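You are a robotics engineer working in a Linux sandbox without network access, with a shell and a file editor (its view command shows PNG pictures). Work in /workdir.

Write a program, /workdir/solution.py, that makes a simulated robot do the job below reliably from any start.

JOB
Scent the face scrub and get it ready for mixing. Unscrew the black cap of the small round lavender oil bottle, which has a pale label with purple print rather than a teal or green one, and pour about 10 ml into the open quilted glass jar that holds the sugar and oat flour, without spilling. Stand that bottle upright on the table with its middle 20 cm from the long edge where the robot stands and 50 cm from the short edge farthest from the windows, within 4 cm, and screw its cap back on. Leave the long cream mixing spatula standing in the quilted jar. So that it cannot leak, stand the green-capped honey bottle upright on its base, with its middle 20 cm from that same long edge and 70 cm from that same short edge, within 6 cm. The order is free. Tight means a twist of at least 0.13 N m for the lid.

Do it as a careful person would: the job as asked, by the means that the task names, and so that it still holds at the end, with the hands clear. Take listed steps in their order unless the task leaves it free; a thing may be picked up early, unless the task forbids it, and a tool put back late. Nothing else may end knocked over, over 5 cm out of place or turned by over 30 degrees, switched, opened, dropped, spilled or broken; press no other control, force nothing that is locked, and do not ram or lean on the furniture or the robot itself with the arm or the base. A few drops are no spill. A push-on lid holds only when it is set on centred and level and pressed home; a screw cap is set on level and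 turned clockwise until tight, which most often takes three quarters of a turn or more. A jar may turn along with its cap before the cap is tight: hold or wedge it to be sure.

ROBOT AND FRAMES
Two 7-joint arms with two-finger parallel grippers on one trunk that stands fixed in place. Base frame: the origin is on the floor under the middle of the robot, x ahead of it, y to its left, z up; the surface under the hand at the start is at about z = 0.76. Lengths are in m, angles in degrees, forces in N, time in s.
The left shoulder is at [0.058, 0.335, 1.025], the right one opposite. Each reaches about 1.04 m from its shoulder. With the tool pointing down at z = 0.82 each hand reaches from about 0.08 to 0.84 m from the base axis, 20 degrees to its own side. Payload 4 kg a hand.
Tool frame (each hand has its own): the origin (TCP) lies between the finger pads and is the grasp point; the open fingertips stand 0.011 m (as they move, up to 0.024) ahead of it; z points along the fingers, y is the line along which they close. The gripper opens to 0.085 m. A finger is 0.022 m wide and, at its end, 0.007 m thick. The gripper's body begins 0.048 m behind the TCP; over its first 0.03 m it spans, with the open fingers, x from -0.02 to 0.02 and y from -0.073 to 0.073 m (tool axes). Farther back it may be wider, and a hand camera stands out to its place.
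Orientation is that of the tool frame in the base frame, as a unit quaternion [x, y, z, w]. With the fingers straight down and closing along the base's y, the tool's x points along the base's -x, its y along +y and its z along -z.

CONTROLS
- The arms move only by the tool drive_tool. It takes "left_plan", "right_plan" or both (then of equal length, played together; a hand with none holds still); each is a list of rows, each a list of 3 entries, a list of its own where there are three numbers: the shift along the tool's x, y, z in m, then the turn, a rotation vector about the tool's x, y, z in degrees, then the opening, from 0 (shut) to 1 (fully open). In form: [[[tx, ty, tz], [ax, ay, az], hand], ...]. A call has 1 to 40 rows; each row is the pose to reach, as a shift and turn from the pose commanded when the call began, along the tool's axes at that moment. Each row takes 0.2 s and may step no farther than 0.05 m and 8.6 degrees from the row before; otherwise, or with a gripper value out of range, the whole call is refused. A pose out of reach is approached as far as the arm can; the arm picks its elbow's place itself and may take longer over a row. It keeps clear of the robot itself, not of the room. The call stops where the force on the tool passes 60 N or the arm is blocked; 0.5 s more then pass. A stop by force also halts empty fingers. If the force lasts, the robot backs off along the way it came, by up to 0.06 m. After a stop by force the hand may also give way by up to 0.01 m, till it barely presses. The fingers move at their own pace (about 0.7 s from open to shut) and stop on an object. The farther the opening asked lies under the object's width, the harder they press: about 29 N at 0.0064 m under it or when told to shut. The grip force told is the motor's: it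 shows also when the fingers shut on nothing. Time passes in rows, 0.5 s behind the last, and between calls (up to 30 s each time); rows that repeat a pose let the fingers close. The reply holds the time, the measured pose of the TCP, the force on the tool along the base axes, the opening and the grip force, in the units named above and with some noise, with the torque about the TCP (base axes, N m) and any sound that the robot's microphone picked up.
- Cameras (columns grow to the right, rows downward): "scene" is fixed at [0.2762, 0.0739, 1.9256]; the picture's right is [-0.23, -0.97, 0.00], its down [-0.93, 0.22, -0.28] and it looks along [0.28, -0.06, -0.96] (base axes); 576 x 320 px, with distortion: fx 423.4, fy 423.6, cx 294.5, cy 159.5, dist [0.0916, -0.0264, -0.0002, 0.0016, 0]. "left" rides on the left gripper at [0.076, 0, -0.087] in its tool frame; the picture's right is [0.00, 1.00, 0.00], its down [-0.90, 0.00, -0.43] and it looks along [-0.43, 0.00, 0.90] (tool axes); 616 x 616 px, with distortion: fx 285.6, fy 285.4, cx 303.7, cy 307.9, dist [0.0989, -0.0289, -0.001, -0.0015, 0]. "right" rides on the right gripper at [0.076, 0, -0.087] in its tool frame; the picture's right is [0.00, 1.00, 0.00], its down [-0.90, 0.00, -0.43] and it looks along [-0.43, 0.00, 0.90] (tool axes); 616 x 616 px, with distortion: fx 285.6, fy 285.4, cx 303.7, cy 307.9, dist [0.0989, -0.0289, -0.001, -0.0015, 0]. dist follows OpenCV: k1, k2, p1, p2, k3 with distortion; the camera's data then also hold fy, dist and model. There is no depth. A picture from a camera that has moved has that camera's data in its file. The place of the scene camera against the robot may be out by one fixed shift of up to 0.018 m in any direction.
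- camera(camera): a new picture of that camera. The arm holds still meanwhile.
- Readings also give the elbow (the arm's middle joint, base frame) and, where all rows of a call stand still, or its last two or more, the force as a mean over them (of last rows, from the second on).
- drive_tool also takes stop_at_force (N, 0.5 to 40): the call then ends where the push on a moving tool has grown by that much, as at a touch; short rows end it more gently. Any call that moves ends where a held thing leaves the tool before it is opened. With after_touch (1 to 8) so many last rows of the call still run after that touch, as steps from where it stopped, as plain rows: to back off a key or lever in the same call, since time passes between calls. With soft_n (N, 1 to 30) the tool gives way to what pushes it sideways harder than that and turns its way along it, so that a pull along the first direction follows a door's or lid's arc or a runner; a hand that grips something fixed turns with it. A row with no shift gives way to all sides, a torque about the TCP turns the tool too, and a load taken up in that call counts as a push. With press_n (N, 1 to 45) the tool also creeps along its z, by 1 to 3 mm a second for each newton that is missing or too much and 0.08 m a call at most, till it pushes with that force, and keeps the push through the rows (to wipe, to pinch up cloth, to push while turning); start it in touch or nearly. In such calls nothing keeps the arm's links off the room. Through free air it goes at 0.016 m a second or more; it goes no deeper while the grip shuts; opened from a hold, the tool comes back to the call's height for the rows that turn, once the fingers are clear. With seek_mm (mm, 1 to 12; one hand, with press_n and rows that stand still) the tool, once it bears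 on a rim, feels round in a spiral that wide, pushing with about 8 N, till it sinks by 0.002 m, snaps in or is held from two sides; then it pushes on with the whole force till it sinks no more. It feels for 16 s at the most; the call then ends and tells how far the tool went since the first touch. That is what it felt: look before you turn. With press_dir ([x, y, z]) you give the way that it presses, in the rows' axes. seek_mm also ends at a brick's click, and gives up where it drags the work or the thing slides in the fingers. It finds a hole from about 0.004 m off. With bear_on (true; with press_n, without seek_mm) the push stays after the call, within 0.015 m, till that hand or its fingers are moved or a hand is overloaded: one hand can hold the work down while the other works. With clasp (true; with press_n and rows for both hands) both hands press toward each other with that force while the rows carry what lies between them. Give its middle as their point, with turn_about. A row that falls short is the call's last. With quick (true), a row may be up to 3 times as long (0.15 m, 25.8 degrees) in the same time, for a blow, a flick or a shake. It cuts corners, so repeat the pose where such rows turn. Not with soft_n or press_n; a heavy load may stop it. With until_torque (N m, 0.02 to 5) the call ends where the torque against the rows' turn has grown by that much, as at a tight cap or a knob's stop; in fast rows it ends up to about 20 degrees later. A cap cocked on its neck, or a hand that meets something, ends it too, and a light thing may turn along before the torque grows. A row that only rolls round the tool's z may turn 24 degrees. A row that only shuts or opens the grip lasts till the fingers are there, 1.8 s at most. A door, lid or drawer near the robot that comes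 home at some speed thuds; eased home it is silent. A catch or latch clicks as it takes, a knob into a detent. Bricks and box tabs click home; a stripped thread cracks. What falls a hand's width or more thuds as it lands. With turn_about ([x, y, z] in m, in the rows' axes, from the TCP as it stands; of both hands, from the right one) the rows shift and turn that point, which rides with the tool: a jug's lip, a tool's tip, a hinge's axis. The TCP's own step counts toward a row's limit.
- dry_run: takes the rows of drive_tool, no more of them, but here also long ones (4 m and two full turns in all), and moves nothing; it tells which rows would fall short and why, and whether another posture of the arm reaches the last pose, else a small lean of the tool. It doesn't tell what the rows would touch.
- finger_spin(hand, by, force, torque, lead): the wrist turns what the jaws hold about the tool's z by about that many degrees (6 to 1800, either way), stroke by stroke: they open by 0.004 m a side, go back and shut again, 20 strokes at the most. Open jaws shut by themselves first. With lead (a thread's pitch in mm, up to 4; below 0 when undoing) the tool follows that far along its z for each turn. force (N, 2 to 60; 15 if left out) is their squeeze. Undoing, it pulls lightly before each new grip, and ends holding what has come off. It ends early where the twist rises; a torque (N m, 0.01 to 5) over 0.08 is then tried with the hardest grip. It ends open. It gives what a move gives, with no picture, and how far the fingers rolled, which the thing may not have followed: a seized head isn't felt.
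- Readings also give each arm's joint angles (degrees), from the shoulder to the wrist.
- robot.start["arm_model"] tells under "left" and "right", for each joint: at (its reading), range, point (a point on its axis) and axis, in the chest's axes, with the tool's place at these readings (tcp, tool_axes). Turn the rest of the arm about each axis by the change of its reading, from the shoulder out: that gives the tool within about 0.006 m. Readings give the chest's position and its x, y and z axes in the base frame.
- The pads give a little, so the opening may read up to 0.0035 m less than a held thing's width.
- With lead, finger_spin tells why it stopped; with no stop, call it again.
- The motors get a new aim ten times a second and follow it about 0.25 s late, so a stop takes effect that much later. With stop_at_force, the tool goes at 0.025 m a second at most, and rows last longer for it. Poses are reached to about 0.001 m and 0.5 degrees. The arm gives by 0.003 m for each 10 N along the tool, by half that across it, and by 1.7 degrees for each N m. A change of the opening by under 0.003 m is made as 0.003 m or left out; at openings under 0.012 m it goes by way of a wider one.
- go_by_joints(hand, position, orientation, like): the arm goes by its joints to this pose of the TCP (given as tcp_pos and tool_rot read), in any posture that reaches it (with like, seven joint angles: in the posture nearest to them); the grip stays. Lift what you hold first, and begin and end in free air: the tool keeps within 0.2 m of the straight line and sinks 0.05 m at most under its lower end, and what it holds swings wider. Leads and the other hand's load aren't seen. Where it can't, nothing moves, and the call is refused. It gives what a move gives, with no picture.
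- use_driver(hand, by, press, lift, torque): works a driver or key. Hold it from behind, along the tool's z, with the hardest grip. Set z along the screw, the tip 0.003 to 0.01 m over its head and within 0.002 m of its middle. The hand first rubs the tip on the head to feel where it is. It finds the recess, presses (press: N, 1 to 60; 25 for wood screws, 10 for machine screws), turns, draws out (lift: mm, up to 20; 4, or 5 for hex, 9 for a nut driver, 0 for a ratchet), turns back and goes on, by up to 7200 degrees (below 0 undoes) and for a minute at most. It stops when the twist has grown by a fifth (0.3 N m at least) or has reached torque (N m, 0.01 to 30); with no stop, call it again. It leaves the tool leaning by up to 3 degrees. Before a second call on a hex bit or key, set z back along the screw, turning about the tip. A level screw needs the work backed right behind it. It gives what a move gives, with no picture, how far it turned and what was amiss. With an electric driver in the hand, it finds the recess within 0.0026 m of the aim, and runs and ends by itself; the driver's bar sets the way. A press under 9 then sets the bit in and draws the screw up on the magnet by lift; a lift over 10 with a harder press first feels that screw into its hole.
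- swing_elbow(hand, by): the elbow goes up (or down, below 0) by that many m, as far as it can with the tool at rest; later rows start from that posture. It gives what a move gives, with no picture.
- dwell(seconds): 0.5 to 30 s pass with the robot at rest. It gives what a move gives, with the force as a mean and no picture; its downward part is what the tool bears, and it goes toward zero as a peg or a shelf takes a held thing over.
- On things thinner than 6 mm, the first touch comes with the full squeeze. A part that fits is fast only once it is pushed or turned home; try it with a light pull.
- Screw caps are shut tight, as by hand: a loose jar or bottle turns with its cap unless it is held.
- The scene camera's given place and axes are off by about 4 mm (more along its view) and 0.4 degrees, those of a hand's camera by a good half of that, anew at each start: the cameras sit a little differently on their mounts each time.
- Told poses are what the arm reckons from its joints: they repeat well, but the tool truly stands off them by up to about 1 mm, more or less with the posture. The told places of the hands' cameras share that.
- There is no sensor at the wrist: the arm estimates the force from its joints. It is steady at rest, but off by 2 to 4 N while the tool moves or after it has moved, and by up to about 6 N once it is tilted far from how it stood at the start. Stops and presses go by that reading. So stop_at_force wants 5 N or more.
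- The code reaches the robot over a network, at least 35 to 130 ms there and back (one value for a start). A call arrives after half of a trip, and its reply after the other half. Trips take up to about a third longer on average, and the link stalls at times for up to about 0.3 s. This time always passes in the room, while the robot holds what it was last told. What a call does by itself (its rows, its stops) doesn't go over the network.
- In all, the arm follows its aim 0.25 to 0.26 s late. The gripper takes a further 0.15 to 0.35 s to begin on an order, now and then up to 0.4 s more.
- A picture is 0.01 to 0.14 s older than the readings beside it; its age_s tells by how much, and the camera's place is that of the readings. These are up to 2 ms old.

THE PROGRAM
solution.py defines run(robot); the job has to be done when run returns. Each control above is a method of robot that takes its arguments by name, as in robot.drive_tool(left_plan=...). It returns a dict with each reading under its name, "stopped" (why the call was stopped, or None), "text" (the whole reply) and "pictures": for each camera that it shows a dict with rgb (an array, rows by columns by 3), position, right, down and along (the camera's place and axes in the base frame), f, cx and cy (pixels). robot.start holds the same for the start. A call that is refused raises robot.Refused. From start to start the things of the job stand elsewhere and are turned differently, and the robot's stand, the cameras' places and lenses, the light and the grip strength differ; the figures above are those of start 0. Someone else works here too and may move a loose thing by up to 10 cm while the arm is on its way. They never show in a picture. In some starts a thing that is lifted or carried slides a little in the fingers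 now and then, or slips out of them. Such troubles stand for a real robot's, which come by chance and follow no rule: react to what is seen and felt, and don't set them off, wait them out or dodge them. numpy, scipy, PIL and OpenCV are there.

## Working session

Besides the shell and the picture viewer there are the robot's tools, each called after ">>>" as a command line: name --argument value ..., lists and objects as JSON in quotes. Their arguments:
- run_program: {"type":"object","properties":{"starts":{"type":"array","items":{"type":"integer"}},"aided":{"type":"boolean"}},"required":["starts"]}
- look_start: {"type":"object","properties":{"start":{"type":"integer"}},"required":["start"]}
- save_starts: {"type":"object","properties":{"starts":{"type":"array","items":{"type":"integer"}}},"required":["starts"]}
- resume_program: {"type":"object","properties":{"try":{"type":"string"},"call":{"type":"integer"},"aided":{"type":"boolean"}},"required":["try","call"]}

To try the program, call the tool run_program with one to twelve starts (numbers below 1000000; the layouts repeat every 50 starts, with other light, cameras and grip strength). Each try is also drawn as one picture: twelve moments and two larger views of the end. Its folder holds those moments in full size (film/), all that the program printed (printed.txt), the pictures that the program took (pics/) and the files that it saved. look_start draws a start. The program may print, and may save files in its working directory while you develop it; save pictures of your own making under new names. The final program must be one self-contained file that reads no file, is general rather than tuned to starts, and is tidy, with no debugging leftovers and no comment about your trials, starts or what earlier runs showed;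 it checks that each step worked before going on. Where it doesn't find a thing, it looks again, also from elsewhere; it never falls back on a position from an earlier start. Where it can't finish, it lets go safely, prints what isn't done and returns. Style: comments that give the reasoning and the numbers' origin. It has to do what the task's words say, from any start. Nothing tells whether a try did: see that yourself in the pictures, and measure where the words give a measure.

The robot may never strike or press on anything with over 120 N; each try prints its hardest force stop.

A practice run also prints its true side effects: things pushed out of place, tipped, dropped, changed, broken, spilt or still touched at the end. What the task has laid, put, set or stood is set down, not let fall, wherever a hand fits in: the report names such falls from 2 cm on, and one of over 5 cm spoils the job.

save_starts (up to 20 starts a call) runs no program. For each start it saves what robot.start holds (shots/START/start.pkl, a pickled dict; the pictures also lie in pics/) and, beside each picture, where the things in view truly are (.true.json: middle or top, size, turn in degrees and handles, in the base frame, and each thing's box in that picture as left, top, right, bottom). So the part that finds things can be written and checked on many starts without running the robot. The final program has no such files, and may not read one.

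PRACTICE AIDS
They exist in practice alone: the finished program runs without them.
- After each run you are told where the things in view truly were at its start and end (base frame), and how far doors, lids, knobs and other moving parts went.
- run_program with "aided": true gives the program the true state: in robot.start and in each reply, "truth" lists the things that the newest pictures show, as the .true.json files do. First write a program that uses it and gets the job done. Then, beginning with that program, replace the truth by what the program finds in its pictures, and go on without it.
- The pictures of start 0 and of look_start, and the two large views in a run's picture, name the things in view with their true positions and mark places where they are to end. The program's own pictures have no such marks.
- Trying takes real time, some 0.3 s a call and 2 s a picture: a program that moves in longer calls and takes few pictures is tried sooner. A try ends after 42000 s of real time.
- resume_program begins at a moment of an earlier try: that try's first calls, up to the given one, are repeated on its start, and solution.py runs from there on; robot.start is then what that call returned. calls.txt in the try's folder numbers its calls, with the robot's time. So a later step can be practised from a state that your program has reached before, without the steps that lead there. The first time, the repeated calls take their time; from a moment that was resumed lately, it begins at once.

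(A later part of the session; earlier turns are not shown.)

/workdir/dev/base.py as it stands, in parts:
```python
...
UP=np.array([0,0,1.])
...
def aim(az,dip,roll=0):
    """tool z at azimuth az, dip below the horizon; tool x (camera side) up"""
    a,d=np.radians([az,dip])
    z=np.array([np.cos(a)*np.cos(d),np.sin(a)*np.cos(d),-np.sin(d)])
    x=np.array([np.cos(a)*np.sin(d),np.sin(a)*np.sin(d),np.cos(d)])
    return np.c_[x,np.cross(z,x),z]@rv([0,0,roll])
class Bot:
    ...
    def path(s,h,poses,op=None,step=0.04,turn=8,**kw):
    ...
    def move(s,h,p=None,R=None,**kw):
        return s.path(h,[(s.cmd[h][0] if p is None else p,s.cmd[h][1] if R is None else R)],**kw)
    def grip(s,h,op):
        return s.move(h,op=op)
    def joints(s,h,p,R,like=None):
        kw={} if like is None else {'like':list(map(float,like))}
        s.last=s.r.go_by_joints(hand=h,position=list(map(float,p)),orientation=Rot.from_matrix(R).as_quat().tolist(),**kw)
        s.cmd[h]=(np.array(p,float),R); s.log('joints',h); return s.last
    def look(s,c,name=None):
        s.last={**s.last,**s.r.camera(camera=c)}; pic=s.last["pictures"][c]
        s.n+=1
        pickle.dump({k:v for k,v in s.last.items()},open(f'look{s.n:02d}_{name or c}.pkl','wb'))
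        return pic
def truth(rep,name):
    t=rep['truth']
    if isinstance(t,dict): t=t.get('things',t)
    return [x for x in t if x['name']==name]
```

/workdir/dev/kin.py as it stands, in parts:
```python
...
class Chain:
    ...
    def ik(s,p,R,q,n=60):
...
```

View /workdir/v/a.png

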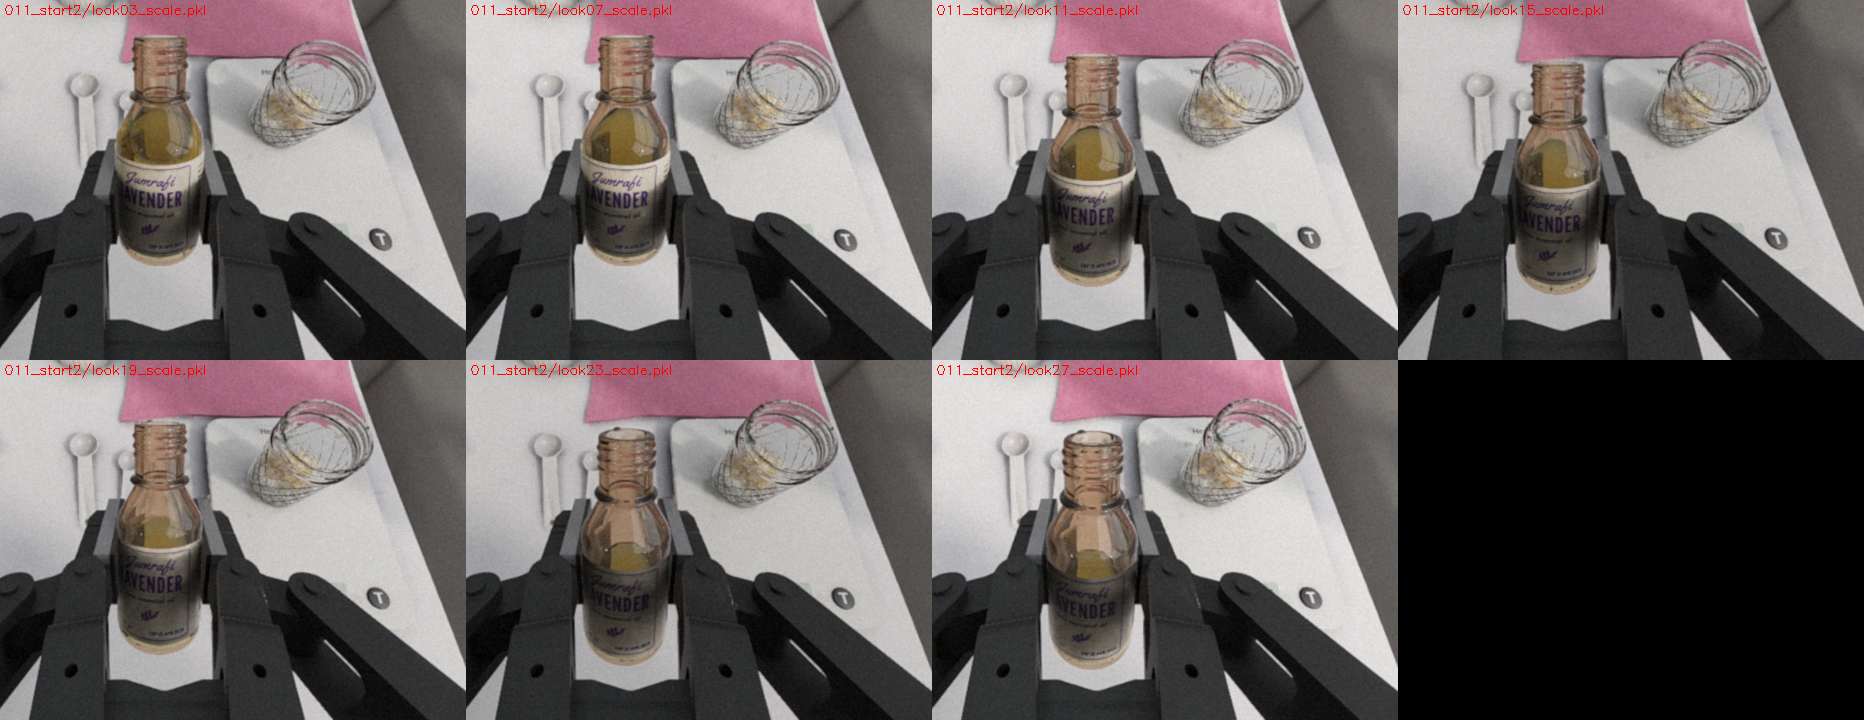

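```bash
cd /workdir; cat > dev/e8.py <<'E'
def tr(b,*names):
    for t in b.last.get('truth',[]):
        if t['name'] in names: print('   TRUTH',{k:t[k] for k in('name','centre','yaw','tilt','foot_top_z')})
def hd(a): return np.array([np.cos(np.radians(a)),np.sin(np.radians(a)),0])
def run(robot):
    b=Bot(robot); K={h:Chain(robot.start,h) for h in('left','right')}
    def J(h,p,R):
        q,e=K[h].ik(np.array(p),R,[0,20,0,100,0,30 if R[2,2]<-0.5 else -40,0]); print(q,e)
        b.joints(h,p,R,q)
    S=truth(robot.start,'mixing spatula')[0]; sy=S['yaw']; S=np.array(S['centre'])
    Jr=np.array(truth(robot.start,'quilted glass jar')[0]['centre'])
    H=np.array(truth(robot.start,'honey bottle')[0]['centre'])
    b.move('right',[0.45,-0.3,1.1])
    J('left',[0.45,0.35,1.05],aim(0,60))
    g=S-hd(sy)*0.045; R=aim(sy+180,105)
    tip=g*[1,1,0]+UP*(0.7605+0.011*np.sin(np.radians(15))); p=tip-R[:,2]*0.0225
    J('right',p+UP*0.2,R)
    b.move('right',p+UP*0.07,op=0.4); b.look('right')
    b.move('right',p+UP*0.008,step=0.02)
    b.move('right',p-UP*0.005,step=0.0015,stop_at_force=6); 
    b.move('right',b.cmd['right'][0]+UP*0.002)
    b.grip('right',0); b.look('right'); tr(b,'mixing spatula')
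    b.move('right',p+UP*0.2,step=0.03); b.look('right'); tr(b,'mixing spatula')
    az=np.degrees(np.arctan2(Jr[1]+0.335,Jr[0]-0.058))
    b.move('right',[0.6,-0.2,1.04],aim(az,105)); 
    R=aim(az,15); top=np.array([Jr[0],Jr[1],0.861+0.1325+0.02])-R[:,2]*0.021
    b.move('right',top-hd(az)*0.1,R); b.move('right',top); b.look('right'); tr(b,'mixing spatula','quilted glass jar')
    b.move('left',[0.68,0.18,0.98],aim(-50,20)); b.look('left')
    b.move('right',top-UP*0.05,step=0.01); b.look('left')
    b.move('right',top-UP*0.125,step=0.003,stop_at_force=6); b.look('left'); tr(b,'mixing spatula','quilted glass jar')
    b.grip('right',0.5); b.look('left'); tr(b,'mixing spatula','quilted glass jar')
    b.move('right',b.cmd['right'][0]-R[:,2]*0.1,step=0.02); b.look('left'); b.look('right'); tr(b,'mixing spatula','quilted glass jar')
    b.move('right',[0.45,-0.35,1.1],aim(0,60))
    # honey
    R=aim(24,75); g=H*[1,1,0]+UP*0.793
    b.move('left',g+UP*0.15,R,op=1); b.look('left')
    b.move('left',g+UP*0.06); b.look('left')
    b.move('left',g,step=0.015); b.look('left'); b.grip('left',0); b.look('left'); tr(b,'honey bottle')
    b.move('left',g+UP*0.04,step=0.01); robot.dwell(seconds=1); b.look('left'); tr(b,'honey bottle')
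    G=H+[-0.216,-0.041,0]; m=np.array([G[0]-0.02,G[1]+0.03,0.793])
    b.move('left',m+UP*0.04,aim(-10,75),step=0.025); b.move('left',m+UP*0.012); b.move('left',m-UP*0.01,step=0.0015,stop_at_force=6)
    b.grip('left',1); b.move('left',m+UP*0.1); b.look('left'); tr(b,'honey bottle')
    t=truth(b.last,'honey bottle')[0]; a=t['yaw']+90; g=np.array(t['centre'])*[1,1,0]+UP*0.793
    R=aim(a,110); b.move('left',g+UP*0.08,R); b.look('left'); b.move('left',g,step=0.015); b.grip('left',0); tr(b,'honey bottle')
    b.move('left',g+UP*0.09,step=0.015)
    R=aim(-50,20); e=np.array([G[0],G[1],0.76+0.089])
    b.path('left',[(e+UP*0.05,aim(-30,60)),(e+UP*0.04,R)],turn=5); b.look('left'); tr(b,'honey bottle')
    b.move('left',e-UP*0.015,step=0.0015,stop_at_force=6); b.look('left'); tr(b,'honey bottle')
    b.grip('left',1); b.move('left',b.cmd['left'][0]-R[:,2]*0.1,step=0.015); b.look('left'); tr(b,'honey bottle')
    b.move('left',b.cmd['left'][0]+UP*0.1); b.look('left'); b.look('right')
E
cat dev/base.py dev/kin.py dev/e8.py > solution.py
```

```text
(no output)
```

>>> run_program --starts '[2]' --aided true

```text
start 2: the program ran to its end; ended at 104 s after 60 calls; force stops 0; side effects: none; picture: runs/012_start2/film.png
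truly, at the start (base frame, m): lavender oil bottle middle [0.735, 0.315, 0.8], turned -80.0 degrees; quilted glass jar middle [0.872, -0.099, 0.811], turned 82.0 degrees; mixing spatula middle [0.585, -0.169, 0.762], turned 95.0 degrees; honey bottle middle [0.716, 0.041, 0.788], turned -66.0 degrees; large measuring spoon middle [0.715, -0.142, 0.769], turned 20.0 degrees; lid middle [0.615, 0.625, 0.834], turned -70.0 degrees
truly, at the end (base frame, m): lavender oil bottle middle [0.735, 0.315, 0.8], turned -80.0 degrees; quilted glass jar middle [0.872, -0.099, 0.811], turned 82.0 degrees; white table top [0.7, 0.0, 0.76], turned -90.0 degrees; mixing spatula middle [0.875, -0.098, 0.857], turned 55.0 degrees; honey bottle middle [0.503, -0.003, 0.849], turned -140.0 degrees; honey cap middle [0.503, -0.003, 0.934], turned -140.0 degrees; honey flip lid middle [0.502, -0.003, 0.947], turned to -0.0 degrees (shut 0.0, open 165.0); metal screw band middle [0.685, 0.148, 0.768], turned -60.0 degrees; flat metal lid middle [0.685, 0.148, 0.761], turned -76.0 degrees; vanilla cap middle [0.66, 0.245, 0.858], turned -78.0 degrees; vanilla extract bottle middle [0.66, 0.245, 0.811], turned -78.0 degrees; large measuring spoon middle [0.715, -0.142, 0.769], turned 20.0 degrees; lid middle [0.735, 0.315, 0.834], turned -80.0 degrees; small measuring spoon middle [0.691, -0.399, 0.765], turned -2.0 degrees; lid middle [0.7, 0.385, 0.834], turned -105.0 degrees; medium measuring spoon middle [0.709, -0.35, 0.766], turned 7.0 degrees
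truly, parts that move: honey flip lid turns from 0 (shut) to 165 (open) degrees: 0 at the start, 0 to 0 on the way, -0 at the end
0.0733 30.3 q [51.9, 56.2, 49.0, 63.6, -39.6, 95.8, 2.0] None []
move left t 92.0 p [0.4999 0.0009 0.8884] err [-0.0001  0.0009 -0.0006] 0.2 F [3.6, 3.2, -3.0] T [-0.25, 0.38, -0.81] w 0.0733 30.1 q [6.1, 51.2, -22.2, 138.4, 21.4, -69.3, 20.0] None []
   TRUTH {'name': 'honey bottle', 'centre': [0.503, -0.003, 0.888], 'yaw': -140.0, 'tilt': 0, 'foot_top_z': [0.799, 0.977]}
move left t 98.6 p [4.997e-01 5.000e-04 8.490e-01] err [-0.0003  0.0005  0.015 ] 0.3 F [1.6, 1.8, -0.7] T [0.03, 0.35, -0.54] w 0.0733 30.4 q [7.2, 58.8, -20.3, 137.2, 22.5, -74.7, 23.1] stopped in row 30 (left hand): the force on the tool changed by as much as was asked; the commanded pose now lies on the row's line, as far along as the tool got []
clock: 98.6
left_tcp_pos: [0.4997, 0.0005, 0.849]
left_tool_rot: [0.743, -0.346, 0.519, 0.24]
left_ft_force: [1.6, 1.8, -0.7]
left_wrist_torque: [0.03, 0.35, -0.54]
left_gripper_width: 0.0733
left_grasp_force: 30.4
left_joint angles: [7.2, 58.8, -20.3, 137.2, 22.5, -74.7, 23.1]
left_elbow: [0.417, 0.2911, 1.2451]
right_tcp_pos: [0.4506, -0.3491, 1.1007]
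right_tool_rot: [0.966, 0.001, 0.258, -0.001]
right_ft_force: [0.8, 0.7, 0.2]
right_wrist_torque: [-0.18, 0.14, -0.04]
right_gripper_width: 0.0433
right_grasp_force: 0.0
right_joint angles: [-8.7, -9.4, -3.0, 112.3, -4.7, 47.4, 8.0]
right_elbow: [-0.0091, -0.3251, 1.44]
left joints allow a turn about the tool's z of: [280.0, -310.0]
chest position: [0.0001, 0.0001, 1.0249]
chest axes: [[1.0, 0.0, 0.0], [0.0, 1.0, 0.0], [0.0, 0.0, 1.0]]
stopped in row 30 (left hand): the force on the tool changed by as much as was asked; the commanded pose now lies on the row's line, as far along as the tool got
   TRUTH {'name': 'honey bottle', 'centre': [0.503, -0.004, 0.849], 'yaw': -140.0, 'tilt': 0, 'foot_top_z': [0.76, 0.938]}
move left t 99.8 p [4.997e-01 5.000e-04 8.492e-01] err [0.     0.     0.0002] 0.1 F [1.8, 1.9, 1.9] T [0.01, 0.39, -0.62] w 0.0847 0.0 q [7.2, 58.8, -20.3, 137.2, 22.6, -74.7, 23.0] None []
move left t 101.4 p [0.4683 0.0377 0.8664] err [ 0.029  -0.0348 -0.0168] 0.0 F [1.6, 3.4, -0.9] T [-0.45, 0.19, -0.72] w 0.0847 0.1 q [-13.2, 67.1, -42.2, 145.0, 18.0, -71.6, 47.8] None []
   TRUTH {'name': 'honey bottle', 'centre': [0.503, -0.003, 0.849], 'yaw': -140.0, 'tilt': 0, 'foot_top_z': [0.76, 0.938]}
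move left t 103.8 p [0.4701 0.038  0.8997] err [ 0.0308 -0.0345 -0.0835] 0.1 F [2.7, 2.4, -1.0] T [-0.4, 0.15, -0.68] w 0.0847 0.0 q [-28.7, 95.3, -84.8, 145.1, -15.0, -68.7, 99.9] None []
```

```bash
cd /workdir; ls; ls dev runs; cat dev/base.py; cat dev/kin.py; cat dev/pourlib.py
```

```text
crop.py
dev
pics
pk.py
runs
sheet.py
shots
show.py
solution.py
start0
t1.py
v
dev:
base.py
e1.py
e2.py
e3.py
e4.py
e5.py
e6.py
e7.py
e8.py
kin.py
pourlib.py

runs:
003_start3
004_start2
005_start2
006_start2
007_start2
008_start2
009_start2
010_start2
011_start2
012_start2
import numpy as np, cv2, pickle, json, os, time
from scipy.spatial.transform import Rotation as Rot
UP=np.array([0,0,1.])
def unit(v):
    v=np.asarray(v,float); return v/np.linalg.norm(v)
def rv(v): return Rot.from_rotvec(np.asarray(v,float),degrees=True).as_matrix()
def aim(az,dip,roll=0):
    """tool z at azimuth az, dip below the horizon; tool x (camera side) up"""
    a,d=np.radians([az,dip])
    z=np.array([np.cos(a)*np.cos(d),np.sin(a)*np.cos(d),-np.sin(d)])
    x=np.array([np.cos(a)*np.sin(d),np.sin(a)*np.sin(d),np.cos(d)])
    return np.c_[x,np.cross(z,x),z]@rv([0,0,roll])
class Bot:
    def __init__(s,robot):
        s.r=robot; s.last=robot.start; s.n=0
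        s.cmd={h:s.meas(h) for h in('left','right')}
        s.op={h:min(1,s.last[h+'_gripper_width']/0.085) for h in('left','right')}
    def meas(s,h):
        return np.array(s.last[h+'_tcp_pos']),Rot.from_quat(s.last[h+'_tool_rot']).as_matrix()
    def log(s,tag,h):
        p,R=s.meas(h); L=s.last
        print(tag,h,'t',L['clock'],'p',p,'err',np.round(p-s.cmd[h][0],4),np.round(np.degrees(Rot.from_matrix(R@s.cmd[h][1].T).magnitude()),1),'F',L[h+'_ft_force'],'T',L[h+'_wrist_torque'],'w',L[h+'_gripper_width'],L[h+'_grasp_force'],'q',L[h+'_joint angles'],L['stopped'],list(L.get('pictures',{})))
    def path(s,h,poses,op=None,step=0.04,turn=8,**kw):
        p0,R0=s.cmd[h]; pts=[]
        if op is not None: s.op[h]=op
        for p,R in poses:
            p=np.asarray(p,float); w=Rot.from_matrix(R@R0.T).as_rotvec(degrees=True)
            n=int(max(1,np.ceil(np.linalg.norm(p-p0)/step),np.ceil(np.linalg.norm(w)/turn)))
            pts+=[(p0+(p-p0)*k/n,rv(w*k/n)@R0) for k in range(1,n+1)]
            p0,R0=p,R
        for i in range(0,len(pts),40):
            c,C=s.cmd[h]; ch=pts[i:i+40]
            rows=[[(C.T@(p-c)).tolist(),Rot.from_matrix(C.T@R).as_rotvec(degrees=True).tolist(),s.op[h]] for p,R in ch]
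            s.last=s.r.drive_tool(**{h+'_plan':rows},**kw)
            s.cmd[h]=ch[-1]; s.log('move',h)
            if s.last['stopped']:
                print(s.last['text']); s.cmd[h]=s.meas(h); break
        return s.last
    def move(s,h,p=None,R=None,**kw):
        return s.path(h,[(s.cmd[h][0] if p is None else p,s.cmd[h][1] if R is None else R)],**kw)
    def grip(s,h,op):
        return s.move(h,op=op)
    def joints(s,h,p,R,like=None):
        kw={} if like is None else {'like':list(map(float,like))}
        s.last=s.r.go_by_joints(hand=h,position=list(map(float,p)),orientation=Rot.from_matrix(R).as_quat().tolist(),**kw)
        s.cmd[h]=(np.array(p,float),R); s.log('joints',h); return s.last
    def look(s,c,name=None):
        s.last={**s.last,**s.r.camera(camera=c)}; pic=s.last["pictures"][c]
        s.n+=1
        pickle.dump({k:v for k,v in s.last.items()},open(f'look{s.n:02d}_{name or c}.pkl','wb'))
        return pic
def truth(rep,name):
    t=rep['truth']
    if isinstance(t,dict): t=t.get('things',t)
    return [x for x in t if x['name']==name]
def axis_turn(a,t):
    K=np.array([[0,-a[2],a[1]],[a[2],0,-a[0]],[-a[1],a[0],0]])
    return np.eye(3)+np.sin(t)*K+(1-np.cos(t))*K@K
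class Chain:
    def __init__(s,start,h):
        m=start['arm_model'][h]; c=np.array(start['chest position'])
        s.at=np.array(m['at']); s.rng=np.array(m['range']); s.pt=np.array(m['point'])+c
        s.ax=np.array([unit(a) for a in m['axis']]); s.tcp=np.array(m['tcp'])+c
        s.R=Rot.from_matrix(np.array(m['tool_axes']).T).as_matrix()
    def fk(s,q):
        R=np.eye(3); t=np.zeros(3); P=[];A=[]
        for a,p,d in zip(s.ax,s.pt,np.radians(np.asarray(q)-s.at)):
            P.append(R@p+t); A.append(R@a); r=axis_turn(a,d)
            t=t+R@(p-r@p); R=R@r
        return R@s.tcp+t,R@s.R,np.array(P),np.array(A)
    def ik(s,p,R,q,n=60):
        q=np.array(q,float)
        for i in range(n):
            c,C,P,A=s.fk(q)
            e=np.r_[p-c,0.3*Rot.from_matrix(R@C.T).as_rotvec()]
            J=np.r_[np.cross(A,c-P).T,0.3*A.T]
            Ji=J.T@np.linalg.inv(J@J.T+1e-4*np.eye(6))
            g=np.zeros(7); g[:3]=np.cross(A[:3],P[3]-P[:3])[:,2]*0.5*(i<n-10)
            d=Ji@e+(np.eye(7)-Ji@J)@g
            d*=min(1,0.3/np.abs(d).max())
            q=np.clip(q+np.degrees(d),s.rng[:,0]+2,s.rng[:,1]-2)
        return q,np.linalg.norm(e)
JAR=np.array([0.70,-0.56,0.879]); AZ=-15; DIP=15; MOUTH=0.064
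def pourpose(th,over=0.004,gap=0.004,side=1,dip=DIP):
    phi=np.degrees(np.arccos(np.cos(np.radians(th))/np.cos(np.radians(dip))))
    R=aim(AZ,dip,side*phi); u=R[:,0]
    dn=unit(-UP+u*u[2]); h=unit([u[0],u[1],0])
    lip=JAR+h*over
    p=lip-dn*0.009-u*MOUTH-R[:,2]*0.005
    # lowest height that clears the rim
    a=np.linspace(0,2*np.pi,24,endpoint=False); pts=[]
    for x in np.arange(0,0.0801,0.002):
        r=np.interp(x,[0,0.045,0.06,0.08],[0.016,0.016,0.0105,0.0095])
        pts.append(np.c_[np.full(24,x+MOUTH-0.08),r*np.cos(a),0.005+r*np.sin(a)])
    for y in(-1,1):
        pts.append([[x,y*yy,z] for x in(-0.0135,0.0135) for yy,z in((0.016,0.023),(0.024,0.023),(0.03,-0.005),(0.047,-0.028),(0.055,-0.045),(0.066,-0.07))])
    P=np.concatenate(pts)@R.T+p
    d=np.linalg.norm(P[:,:2]-JAR[:2],axis=1)
    near=(d<0.033+gap)&(d>0.026-gap)
    need=(JAR[2]+gap-P[near,2]).max()
    return p+UP*need,R,need
def setup(robot):
    r=robot.dwell(seconds=0.5); robot.start.update(r)
    b=Bot(robot); b.op={'left':0,'right':0}; return b
def read(b):
    b.move('right',[0.62,-0.5,0.97],aim(AZ,0),turn=6); b.r.dwell(seconds=1.5); b.look('right','level')
    b.move('right',[0.58,-0.48,0.95],aim(AZ,40),turn=6); b.look('right','scale')
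def tilt(b,a0,a1,rate,**kw):
    n=int(np.ceil(abs(a1-a0)/(rate*0.2)))
    b.path('right',[pourpose(t,**kw)[:2] for t in np.linspace(a0,a1,n+1)[1:]],turn=8.5)
```

```bash
cd /workdir; cat dev/e8.py; cat runs/012*/printed.txt | head -80; ls runs/012*; cat show.py crop.py pk.py sheet.py
```

```text
def tr(b,*names):
    for t in b.last.get('truth',[]):
        if t['name'] in names: print('   TRUTH',{k:t[k] for k in('name','centre','yaw','tilt','foot_top_z')})
def hd(a): return np.array([np.cos(np.radians(a)),np.sin(np.radians(a)),0])
def run(robot):
    b=Bot(robot); K={h:Chain(robot.start,h) for h in('left','right')}
    def J(h,p,R):
        q,e=K[h].ik(np.array(p),R,[0,20,0,100,0,30 if R[2,2]<-0.5 else -40,0]); print(q,e)
        b.joints(h,p,R,q)
    S=truth(robot.start,'mixing spatula')[0]; sy=S['yaw']; S=np.array(S['centre'])
    Jr=np.array(truth(robot.start,'quilted glass jar')[0]['centre'])
    H=np.array(truth(robot.start,'honey bottle')[0]['centre'])
    b.move('right',[0.45,-0.3,1.1])
    J('left',[0.45,0.35,1.05],aim(0,60))
    g=S-hd(sy)*0.045; R=aim(sy+180,105)
    tip=g*[1,1,0]+UP*(0.7605+0.011*np.sin(np.radians(15))); p=tip-R[:,2]*0.0225
    J('right',p+UP*0.2,R)
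    b.move('right',p+UP*0.07,op=0.4); b.look('right')
    b.move('right',p+UP*0.008,step=0.02)
    b.move('right',p-UP*0.005,step=0.0015,stop_at_force=6); 
    b.move('right',b.cmd['right'][0]+UP*0.002)
    b.grip('right',0); b.look('right'); tr(b,'mixing spatula')
    b.move('right',p+UP*0.2,step=0.03); b.look('right'); tr(b,'mixing spatula')
    az=np.degrees(np.arctan2(Jr[1]+0.335,Jr[0]-0.058))
    b.move('right',[0.6,-0.2,1.04],aim(az,105)); 
    R=aim(az,15); top=np.array([Jr[0],Jr[1],0.861+0.1325+0.02])-R[:,2]*0.021
    b.move('right',top-hd(az)*0.1,R); b.move('right',top); b.look('right'); tr(b,'mixing spatula','quilted glass jar')
    b.move('left',[0.68,0.18,0.98],aim(-50,20)); b.look('left')
    b.move('right',top-UP*0.05,step=0.01); b.look('left')
    b.move('right',top-UP*0.125,step=0.003,stop_at_force=6); b.look('left'); tr(b,'mixing spatula','quilted glass jar')
    b.grip('right',0.5); b.look('left'); tr(b,'mixing spatula','quilted glass jar')
    b.move('right',b.cmd['right'][0]-R[:,2]*0.1,step=0.02); b.look('left'); b.look('right'); tr(b,'mixing spatula','quilted glass jar')
    b.move('right',[0.45,-0.35,1.1],aim(0,60))
    # honey
    R=aim(24,75); g=H*[1,1,0]+UP*0.793
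    b.move('left',g+UP*0.15,R,op=1); b.look('left')
    b.move('left',g+UP*0.06); b.look('left')
    b.move('left',g,step=0.015); b.look('left'); b.grip('left',0); b.look('left'); tr(b,'honey bottle')
    b.move('left',g+UP*0.04,step=0.01); robot.dwell(seconds=1); b.look('left'); tr(b,'honey bottle')
    G=H+[-0.216,-0.041,0]; m=np.array([G[0]-0.02,G[1]+0.03,0.793])
    b.move('left',m+UP*0.04,aim(-10,75),step=0.025); b.move('left',m+UP*0.012); b.move('left',m-UP*0.01,step=0.0015,stop_at_force=6)
    b.grip('left',1); b.move('left',m+UP*0.1); b.look('left'); tr(b,'honey bottle')
    t=truth(b.last,'honey bottle')[0]; a=t['yaw']+90; g=np.array(t['centre'])*[1,1,0]+UP*0.793
    R=aim(a,110); b.move('left',g+UP*0.08,R); b.look('left'); b.move('left',g,step=0.015); b.grip('left',0); tr(b,'honey bottle')
    b.move('left',g+UP*0.09,step=0.015)
    R=aim(-50,20); e=np.array([G[0],G[1],0.76+0.089])
    b.path('left',[(e+UP*0.05,aim(-30,60)),(e+UP*0.04,R)],turn=5); b.look('left'); tr(b,'honey bottle')
    b.move('left',e-UP*0.015,step=0.0015,stop_at_force=6); b.look('left'); tr(b,'honey bottle')
    b.grip('left',1); b.move('left',b.cmd['left'][0]-R[:,2]*0.1,step=0.015); b.look('left'); tr(b,'honey bottle')
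    b.move('left',b.cmd['left'][0]+UP*0.1); b.look('left'); b.look('right')
move right t 1.9 p [ 0.4497 -0.3     1.1005] err [-0.0003  0.      0.0005] 0.1 F [-0.8, 0.2, -0.6] T [0.13, 0.01, 0.09] w 0.0851 0.1 q [-9.8, 11.6, -17.6, 84.1, 3.4, 84.9, 172.1] None []
[ -6.06754594  -7.19208675  -0.76043059 120.48605568  -4.56825586
  36.9015508    8.21138785] 3.7625635913188805e-16
joints left t 9.5 p [0.4494 0.35   1.0496] err [-0.0006  0.     -0.0004] 0.3 F [1.5, 0.7, 0.0] T [-0.15, 0.31, -0.04] w 0.0851 0.1 q [-9.7, -7.2, -3.6, 120.5, -6.0, 36.9, 9.7] None []
[  7.54944959  34.0257992    7.94276632  72.66751092 -20.05675106
  75.5572335  -80.52266824] 3.569753663398022e-16
joints right t 23.0 p [ 0.5892 -0.22    0.9849] err [-0.0002 -0.0004 -0.0002] 0.2 F [-0.5, -1.4, -1.2] T [0.2, -0.17, 0.18] w 0.0851 0.1 q [7.9, 33.9, 8.5, 73.0, -20.4, 75.3, -80.0] None []
move right t 24.8 p [ 0.5892 -0.2197  0.8551] err [-0.0002 -0.0001  0.    ] 0.3 F [-0.8, -0.1, -0.3] T [0.17, -0.06, 0.1] w 0.0346 0.1 q [7.1, 41.9, 6.9, 84.1, -23.6, 57.2, -73.6] None []
move right t 26.2 p [ 0.5891 -0.2199  0.7928] err [-0.0003 -0.0003 -0.0003] 0.2 F [-0.8, -0.3, 1.1] T [0.13, -0.21, 0.06] w 0.0346 0.1 q [6.3, 47.3, 5.6, 86.7, -25.6, 49.6, -70.3] None []
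move right t 28.8 p [ 0.5897 -0.2201  0.7849] err [ 0.0003 -0.0005  0.0048] 0.2 F [-1.0, -0.6, 1.4] T [0.21, -0.16, -0.05] w 0.0346 0.2 q [6.2, 48.2, 5.5, 86.7, -25.8, 48.8, -69.9] stopped in row 9 (right hand): the force on the tool changed by as much as was asked; the commanded pose now lies on the row's line, as far along as the tool got []
clock: 28.8
left_tcp_pos: [0.4505, 0.3499, 1.05]
left_tool_rot: [0.966, 0.001, 0.26, 0.002]
left_ft_force: [2.0, 1.7, 0.2]
left_wrist_torque: [-0.25, 0.37, -0.09]
left_gripper_width: 0.0851
left_grasp_force: 0.0
left_joint angles: [-9.7, -7.1, -3.7, 120.4, -6.0, 36.9, 9.5]
left_elbow: [0.0079, 0.327, 1.442]
right_tcp_pos: [0.5897, -0.2201, 0.7849]
right_tool_rot: [0.73, -0.67, -0.096, -0.09]
right_ft_force: [-1.0, -0.6, 1.4]
right_wrist_torque: [0.21, -0.16, -0.05]
right_gripper_width: 0.0346
right_grasp_force: 0.2
right_joint angles: [6.2, 48.2, 5.5, 86.7, -25.8, 48.8, -69.9]
right_elbow: [0.373, -0.3009, 1.3048]
right joints allow a turn about the tool's z of: [130.0, -310.0]
chest position: [0.0001, 0.0001, 1.0249]
chest axes: [[1.0, 0.0, 0.0], [0.0, 1.0, 0.0], [0.0, 0.0, 1.0]]
stopped in row 9 (right hand): the force on the tool changed by as much as was asked; the commanded pose now lies on the row's line, as far along as the tool got
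move right t 29.5 p [ 0.5897 -0.2196  0.7874] err [0.     0.0005 0.0005] 0.1 F [-0.9, -0.4, -0.3] T [0.26, -0.23, -0.05] w 0.0346 0.1 q [6.3, 47.9, 5.5, 86.8, -25.8, 48.9, -70.0] None []
move right t 30.7 p [ 0.5888 -0.2195  0.7863] err [-0.0009  0.0006 -0.0006] 0.1 F [-0.5, -0.6, 0.1] T [0.31, -0.2, 0.03] w 0.0133 30.9 q [6.3, 47.9, 5.5, 87.0, -25.9, 48.7, -69.9] None []
   TRUTH {'name': 'mixing spatula', 'centre': [0.585, -0.169, 0.763], 'yaw': 95.0, 'tilt': 0, 'foot_top_z': [0.76, 0.765]}
move right t 32.9 p [ 0.5894 -0.2185  0.9859] err [-0.      0.0011  0.0008] 0.1 F [-0.4, -0.1, -2.0] T [-0.03, 0.07, 0.03] w 0.0133 30.9 q [8.4, 33.8, 9.3, 72.9, -20.9, 75.5, -80.1] None []
   TRUTH {'name': 'mixing spatula', 'centre': [0.585, -0.168, 0.962], 'yaw': 95.0, 'tilt': 0, 'foot_top_z': [0.959, 0.964]}
move right t 36.1 p [ 0.6004 -0.1991  1.0398] err [ 0.0004  0.0009 -0.0002] 0.1 F [-0.5, -0.9, -1.9] T [0.1, -0.02, 0.17] w 0.0133 30.7 q [12.5, 50.9, -5.4, 30.4, 4.5, 113.8, 1.1] None []
move right t 39.5 p [ 0.7562 -0.1311  1.0182] err [-0.0003  0.0014 -0.0007] 0.4 F [-1.6, -0.5, -1.2] T [-0.1, 0.19, -0.04] w 0.0133 30.7 q [19.0, 36.7, 5.0, 109.8, 3.3, -41.2, -4.9] None []
move right t 40.7 p [ 0.853  -0.1029  1.0179] err [ 0.0005  0.0017 -0.001 ] 0.5 F [-0.7, 0.3, -1.8] T [-0.22, -0.01, 0.04] w 0.0133 30.4 q [18.1, 45.6, 4.2, 88.6, 4.1, -28.8, -6.0] None []
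   TRUTH {'name': 'quilted glass jar', 'centre': [0.872, -0.099, 0.811], 'yaw': 82.0, 'tilt': 0, 'foot_top_z': [0.76, 0.861]}
   TRUTH {'name': 'mixing spatula', 'centre': [0.876, -0.096, 0.968], 'yaw': -158.0, 'tilt': 90, 'foot_top_z': [0.88, 1.055]}
move left t 44.3 p [0.6812 0.1802 0.9809] err [0.0012 0.0002 0.0009] 0.3 F [0.5, 3.4, 1.6] T [-0.2, 0.32, -0.47] w 0.0851 0.0 q [0.4, 39.9, 14.7, 107.9, -107.5, 65.2, 143.0] None []
move right t 46.1 p [ 0.8523 -0.1032  0.967 ] err [-0.0002  0.0014 -0.0019] 0.5 F [-0.5, -0.5, -1.4] T [-0.1, 0.03, 0.23] w 0.0133 30.6 q [18.3, 50.6, 4.5, 89.9, 3.2, -35.1, -5.5] None []
move right t 51.8 p [ 0.8531 -0.103   0.904 ] err [0.0006 0.0016 0.0101] 0.3 F [-0.6, -1.4, 0.6] T [-0.12, 0.03, 0.14] w 0.0133 31.0 q [18.3, 57.9, 4.5, 89.6, 2.1, -42.6, -5.0] stopped in row 25 (right hand): the force on the tool changed by as much as was asked; the commanded pose now lies on the row's line, as far along as the tool got []
clock: 51.8
left_tcp_pos: [0.6804, 0.1801, 0.9808]
left_tool_rot: [0.743, -0.344, 0.52, 0.243]
left_ft_force: [0.5, 3.1, 1.7]
left_wrist_torque: [-0.14, 0.35, -0.51]
left_gripper_width: 0.0851
left_grasp_force: 0.0
left_joint angles: [0.3, 39.8, 14.6, 108.0, -107.6, 65.1, 143.1]
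left_elbow: [0.331, 0.3341, 1.3467]
right_tcp_pos: [0.8531, -0.103, 0.904]
right_tool_rot: [0.785, 0.114, 0.603, -0.086]
right_ft_force: [-0.6, -1.4, 0.6]
right_wrist_torque: [-0.12, 0.03, 0.14]
right_gripper_width: 0.0133
right_grasp_force: 31.0
right_joint angles: [18.3, 57.9, 4.5, 89.6, 2.1, -42.6, -5.0]
right_elbow: [0.4001, -0.223, 1.2479]
right joints allow a turn about the tool's z of: [320.0, -330.0]
chest position: [-0.0, 0.0001, 1.0249]
chest axes: [[1.0, 0.0, 0.0001], [0.0, 1.0, 0.0], [-0.0001, 0.0, 1.0]]
stopped in row 25 (right hand): the force on the tool changed by as much as was asked; the commanded pose now lies on the row's line, as far along as the tool got
   TRUTH {'name': 'quilted glass jar', 'centre': [0.872, -0.099, 0.811], 'yaw': 82.0, 'tilt': 0, 'foot_top_z': [0.76, 0.861]}
   TRUTH {'name': 'mixing spatula', 'centre': [0.876, -0.096, 0.854], 'yaw': -130.0, 'tilt': 90, 'foot_top_z': [0.766, 0.942]}
move right t 53.2 p [ 0.8522 -0.103   0.9035] err [-0.0009  0.     -0.0005] 0.2 F [0.0, -1.1, -2.3] T [0.04, -0.12, 0.09] w 0.0433 0.1 q [18.3, 57.8, 4.5, 89.7, 2.1, -42.4, -4.9] None []
   TRUTH {'name': 'quilted glass jar', 'centre': [0.872, -0.099, 0.811], 'yaw': 82.0, 'tilt': 0, 'foot_top_z': [0.76, 0.861]}
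   TRUTH {'name': 'mixing spatula', 'centre': [0.875, -0.097, 0.857], 'yaw': 58.0, 'tilt': 90, 'foot_top_z': [0.769, 0.944]}
move right t 55.0 p [ 0.759  -0.13    0.9296] err [-0.0013 -0.0001 -0.0003] 0.2 F [0.9, -0.9, -1.9] T [-0.02, 0.19, 0.22] w 0.0433 0.0 q [18.4, 48.4, 4.2, 110.5, 1.9, -53.8, -3.8] None []
   TRUTH {'name': 'quilted glass jar', 'centre': [0.872, -0.099, 0.811], 'yaw': 82.0, 'tilt': 0, 'foot_top_z': [0.76, 0.861]}
   TRUTH {'name': 'mixing spatula', 'centre': [0.875, -0.097, 0.857], 'yaw': 78.0, 'tilt': 90, 'foot_top_z': [0.769, 0.944]}
move right t 58.7 p [ 0.4508 -0.3488  1.1008] err [0.0008 0.0012 0.0008] 0.3 F [-0.7, 0.3, -0.5] T [-0.17, -0.1, -0.01] w 0.0433 0.1 q [-8.7, -9.3, -3.0, 112.3, -4.7, 47.4, 8.0] None []
move left t 63.2 p [0.7171 0.0407 0.944 ] err [ 0.0011 -0.0003  0.001 ] 0.3 F [-0.6, 1.3, -0.8] T [-0.09, -0.14, 0.02] w 0.0851 0.0 q [44.0, 63.3, 63.7, 36.6, -45.1, 85.0, -35.6] None []
move left t 64.4 p [0.7172 0.0408 0.8545] err [ 0.0012 -0.0002  0.0015] 0.3 F [1.5, 0.9, -0.3] T [-0.13, 0.14, 0.0] w 0.0851 0.0 q [47.3, 68.0, 62.7, 47.3, -47.8, 73.7, -32.1] None []
move left t 65.8 p [0.7168 0.0405 0.7941] err [ 0.0008 -0.0005  0.0011] 0.4 F [1.2, 3.0, 0.6] T [-0.4, 0.06, -0.01] w 0.0851 0.0 q [47.8, 71.8, 60.1, 50.6, -48.9, 67.4, -31.4] None []
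move left t 67.6 p [0.7168 0.0409 0.7946] err [ 0.0008 -0.0001  0.0016] 0.3 F [1.3, 3.2, 0.6] T [-0.41, 0.09, -0.06] w 0.0733 30.5 q [47.8, 71.7, 60.1, 50.6, -48.9, 67.4, -31.4] None []
   TRUTH {'name': 'honey bottle', 'centre': [0.716, 0.04, 0.788], 'yaw': -66.0, 'tilt': 90, 'foot_top_z': [0.76, 0.816]}
move left t 69.2 p [0.7174 0.0406 0.8349] err [ 0.0014 -0.0004  0.0019] 0.3 F [1.2, 0.2, -6.1] T [0.14, -0.06, 0.05] w 0.0733 30.3 q [47.5, 69.3, 62.1, 48.3, -48.3, 71.8, -31.9] None []
calls.txt
film
film.png
look01_right.pkl
look02_right.pkl
look03_right.pkl
look04_right.pkl
look05_left.pkl
look06_left.pkl
look07_left.pkl
look08_left.pkl
look09_left.pkl
look10_right.pkl
look11_left.pkl
look12_left.pkl
look13_left.pkl
look14_left.pkl
look15_left.pkl
look16_left.pkl
look17_left.pkl
look18_left.pkl
look19_left.pkl
look20_left.pkl
look21_left.pkl
look22_right.pkl
pics
printed.txt
solution.py
import sys,glob,cv2,numpy as np
from sheet import sheet
# show.py out cols files...
out,cols=sys.argv[1],int(sys.argv[2]); ims=[]
for f in sys.argv[3:]:
    im=cv2.imread(f); cv2.putText(im,'/'.join(f.split('/')[-3::2])[-40:],(4,14),0,0.45,(0,0,255),1); ims.append(im[...,::-1])
sheet(ims,cols,out)
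import sys,cv2,numpy as np
from sheet import sheet
out,cols=sys.argv[1],int(sys.argv[2]); x0,y0,x1,y1=map(int,sys.argv[3].split(',')); z=float(sys.argv[4]); ims=[]
for f in sys.argv[5:]:
    im=cv2.resize(cv2.imread(f)[y0:y1,x0:x1],None,fx=z,fy=z,interpolation=cv2.INTER_CUBIC); cv2.putText(im,'/'.join(f.split('/')[-3::2])[-40:],(4,14),0,0.45,(0,0,255),1); ims.append(im[...,::-1])
sheet(ims,cols,out)
import sys,cv2,numpy as np,pickle
from sheet import sheet
out,cols=sys.argv[1],int(sys.argv[2]); x0,y0,x1,y1=map(int,sys.argv[3].split(',')); z=float(sys.argv[4]); ims=[]
for f in sys.argv[5:]:
    d=pickle.load(open(f,'rb')); im=list(d['pictures'].values())[0]['rgb'] if 'pictures' in d else d['rgb']
    im=cv2.resize(np.ascontiguousarray(im[y0:y1,x0:x1]),None,fx=z,fy=z,interpolation=cv2.INTER_CUBIC); cv2.putText(im,f[5:][-40:],(4,14),0,0.45,(255,0,0),1); ims.append(im)
sheet(ims,cols,out)
import pickle,json,cv2,numpy as np,sys
def sheet(ims,cols,path):
    h=max(i.shape[0] for i in ims);w=max(i.shape[1] for i in ims)
    rows=(len(ims)+cols-1)//cols
    S=np.zeros((rows*h,cols*w,3),np.uint8)
    for k,i in enumerate(ims):
        S[k//cols*h:k//cols*h+i.shape[0],k%cols*w:k%cols*w+i.shape[1]]=i
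    cv2.imwrite(path,S[...,::-1])
```

```bash
cd /workdir; python pk.py v/a.png 4 0,0,616,616 0.75 runs/012_start2/look0[1-9]*.pkl runs/012_start2/look1[0-2]*.pkl; python pk.py v/b.png 4 0,0,616,616 0.75 runs/012_start2/look1[3-9]*.pkl runs/012_start2/look2*.pkl; cat shots/2/pics/000_scene.true.json 2>/dev/null | head -c 3000; ls shots/2 shots/2/pics
```

```text
{"time_s": 0.0, "things": [{"name": "lavender oil bottle", "centre": [0.735, 0.315, 0.8], "size": [0.032, 0.032, 0.08], "yaw": -80.0, "tilt": 0, "foot_top_z": [0.76, 0.84], "box": [224, 162, 234, 174]}, {"name": "quilted glass jar", "centre": [0.872, -0.099, 0.811], "size": [0.066, 0.066, 0.101], "yaw": 82.0, "tilt": 0, "foot_top_z": [0.76, 0.861], "box": [315, 95, 334, 122]}, {"name": "mixing spatula", "centre": [0.585, -0.169, 0.762], "size": [0.175, 0.021, 0.005], "yaw": 95.0, "tilt": 0, "foot_top_z": [0.76, 0.765], "box": [342, 175, 356, 183]}, {"name": "honey bottle", "centre": [0.716, 0.041, 0.788], "size": [0.076, 0.056, 0.178], "yaw": -66.0, "tilt": 90, "foot_top_z": [0.76, 0.816], "box": [285, 137, 323, 177]}, {"name": "large measuring spoon", "centre": [0.715, -0.142, 0.769], "size": [0.134, 0.046, 0.018], "yaw": 20.0, "tilt": 0, "foot_top_z": [0.76, 0.777], "box": [333, 131, 358, 159]}, {"name": "lid", "centre": [0.615, 0.625, 0.834], "size": [0.024, 0.024, 0.018], "yaw": -70.0, "tilt": 0, "foot_top_z": [0.825, 0.843], "box": [134, 213, 143, 221]}]}shots/2:
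pics
start.pkl

shots/2/pics:
000_left.json
000_left.png
000_left.true.json
000_right.json
000_right.png
000_right.true.json
000_scene.json
000_scene.png
000_scene.true.json
```

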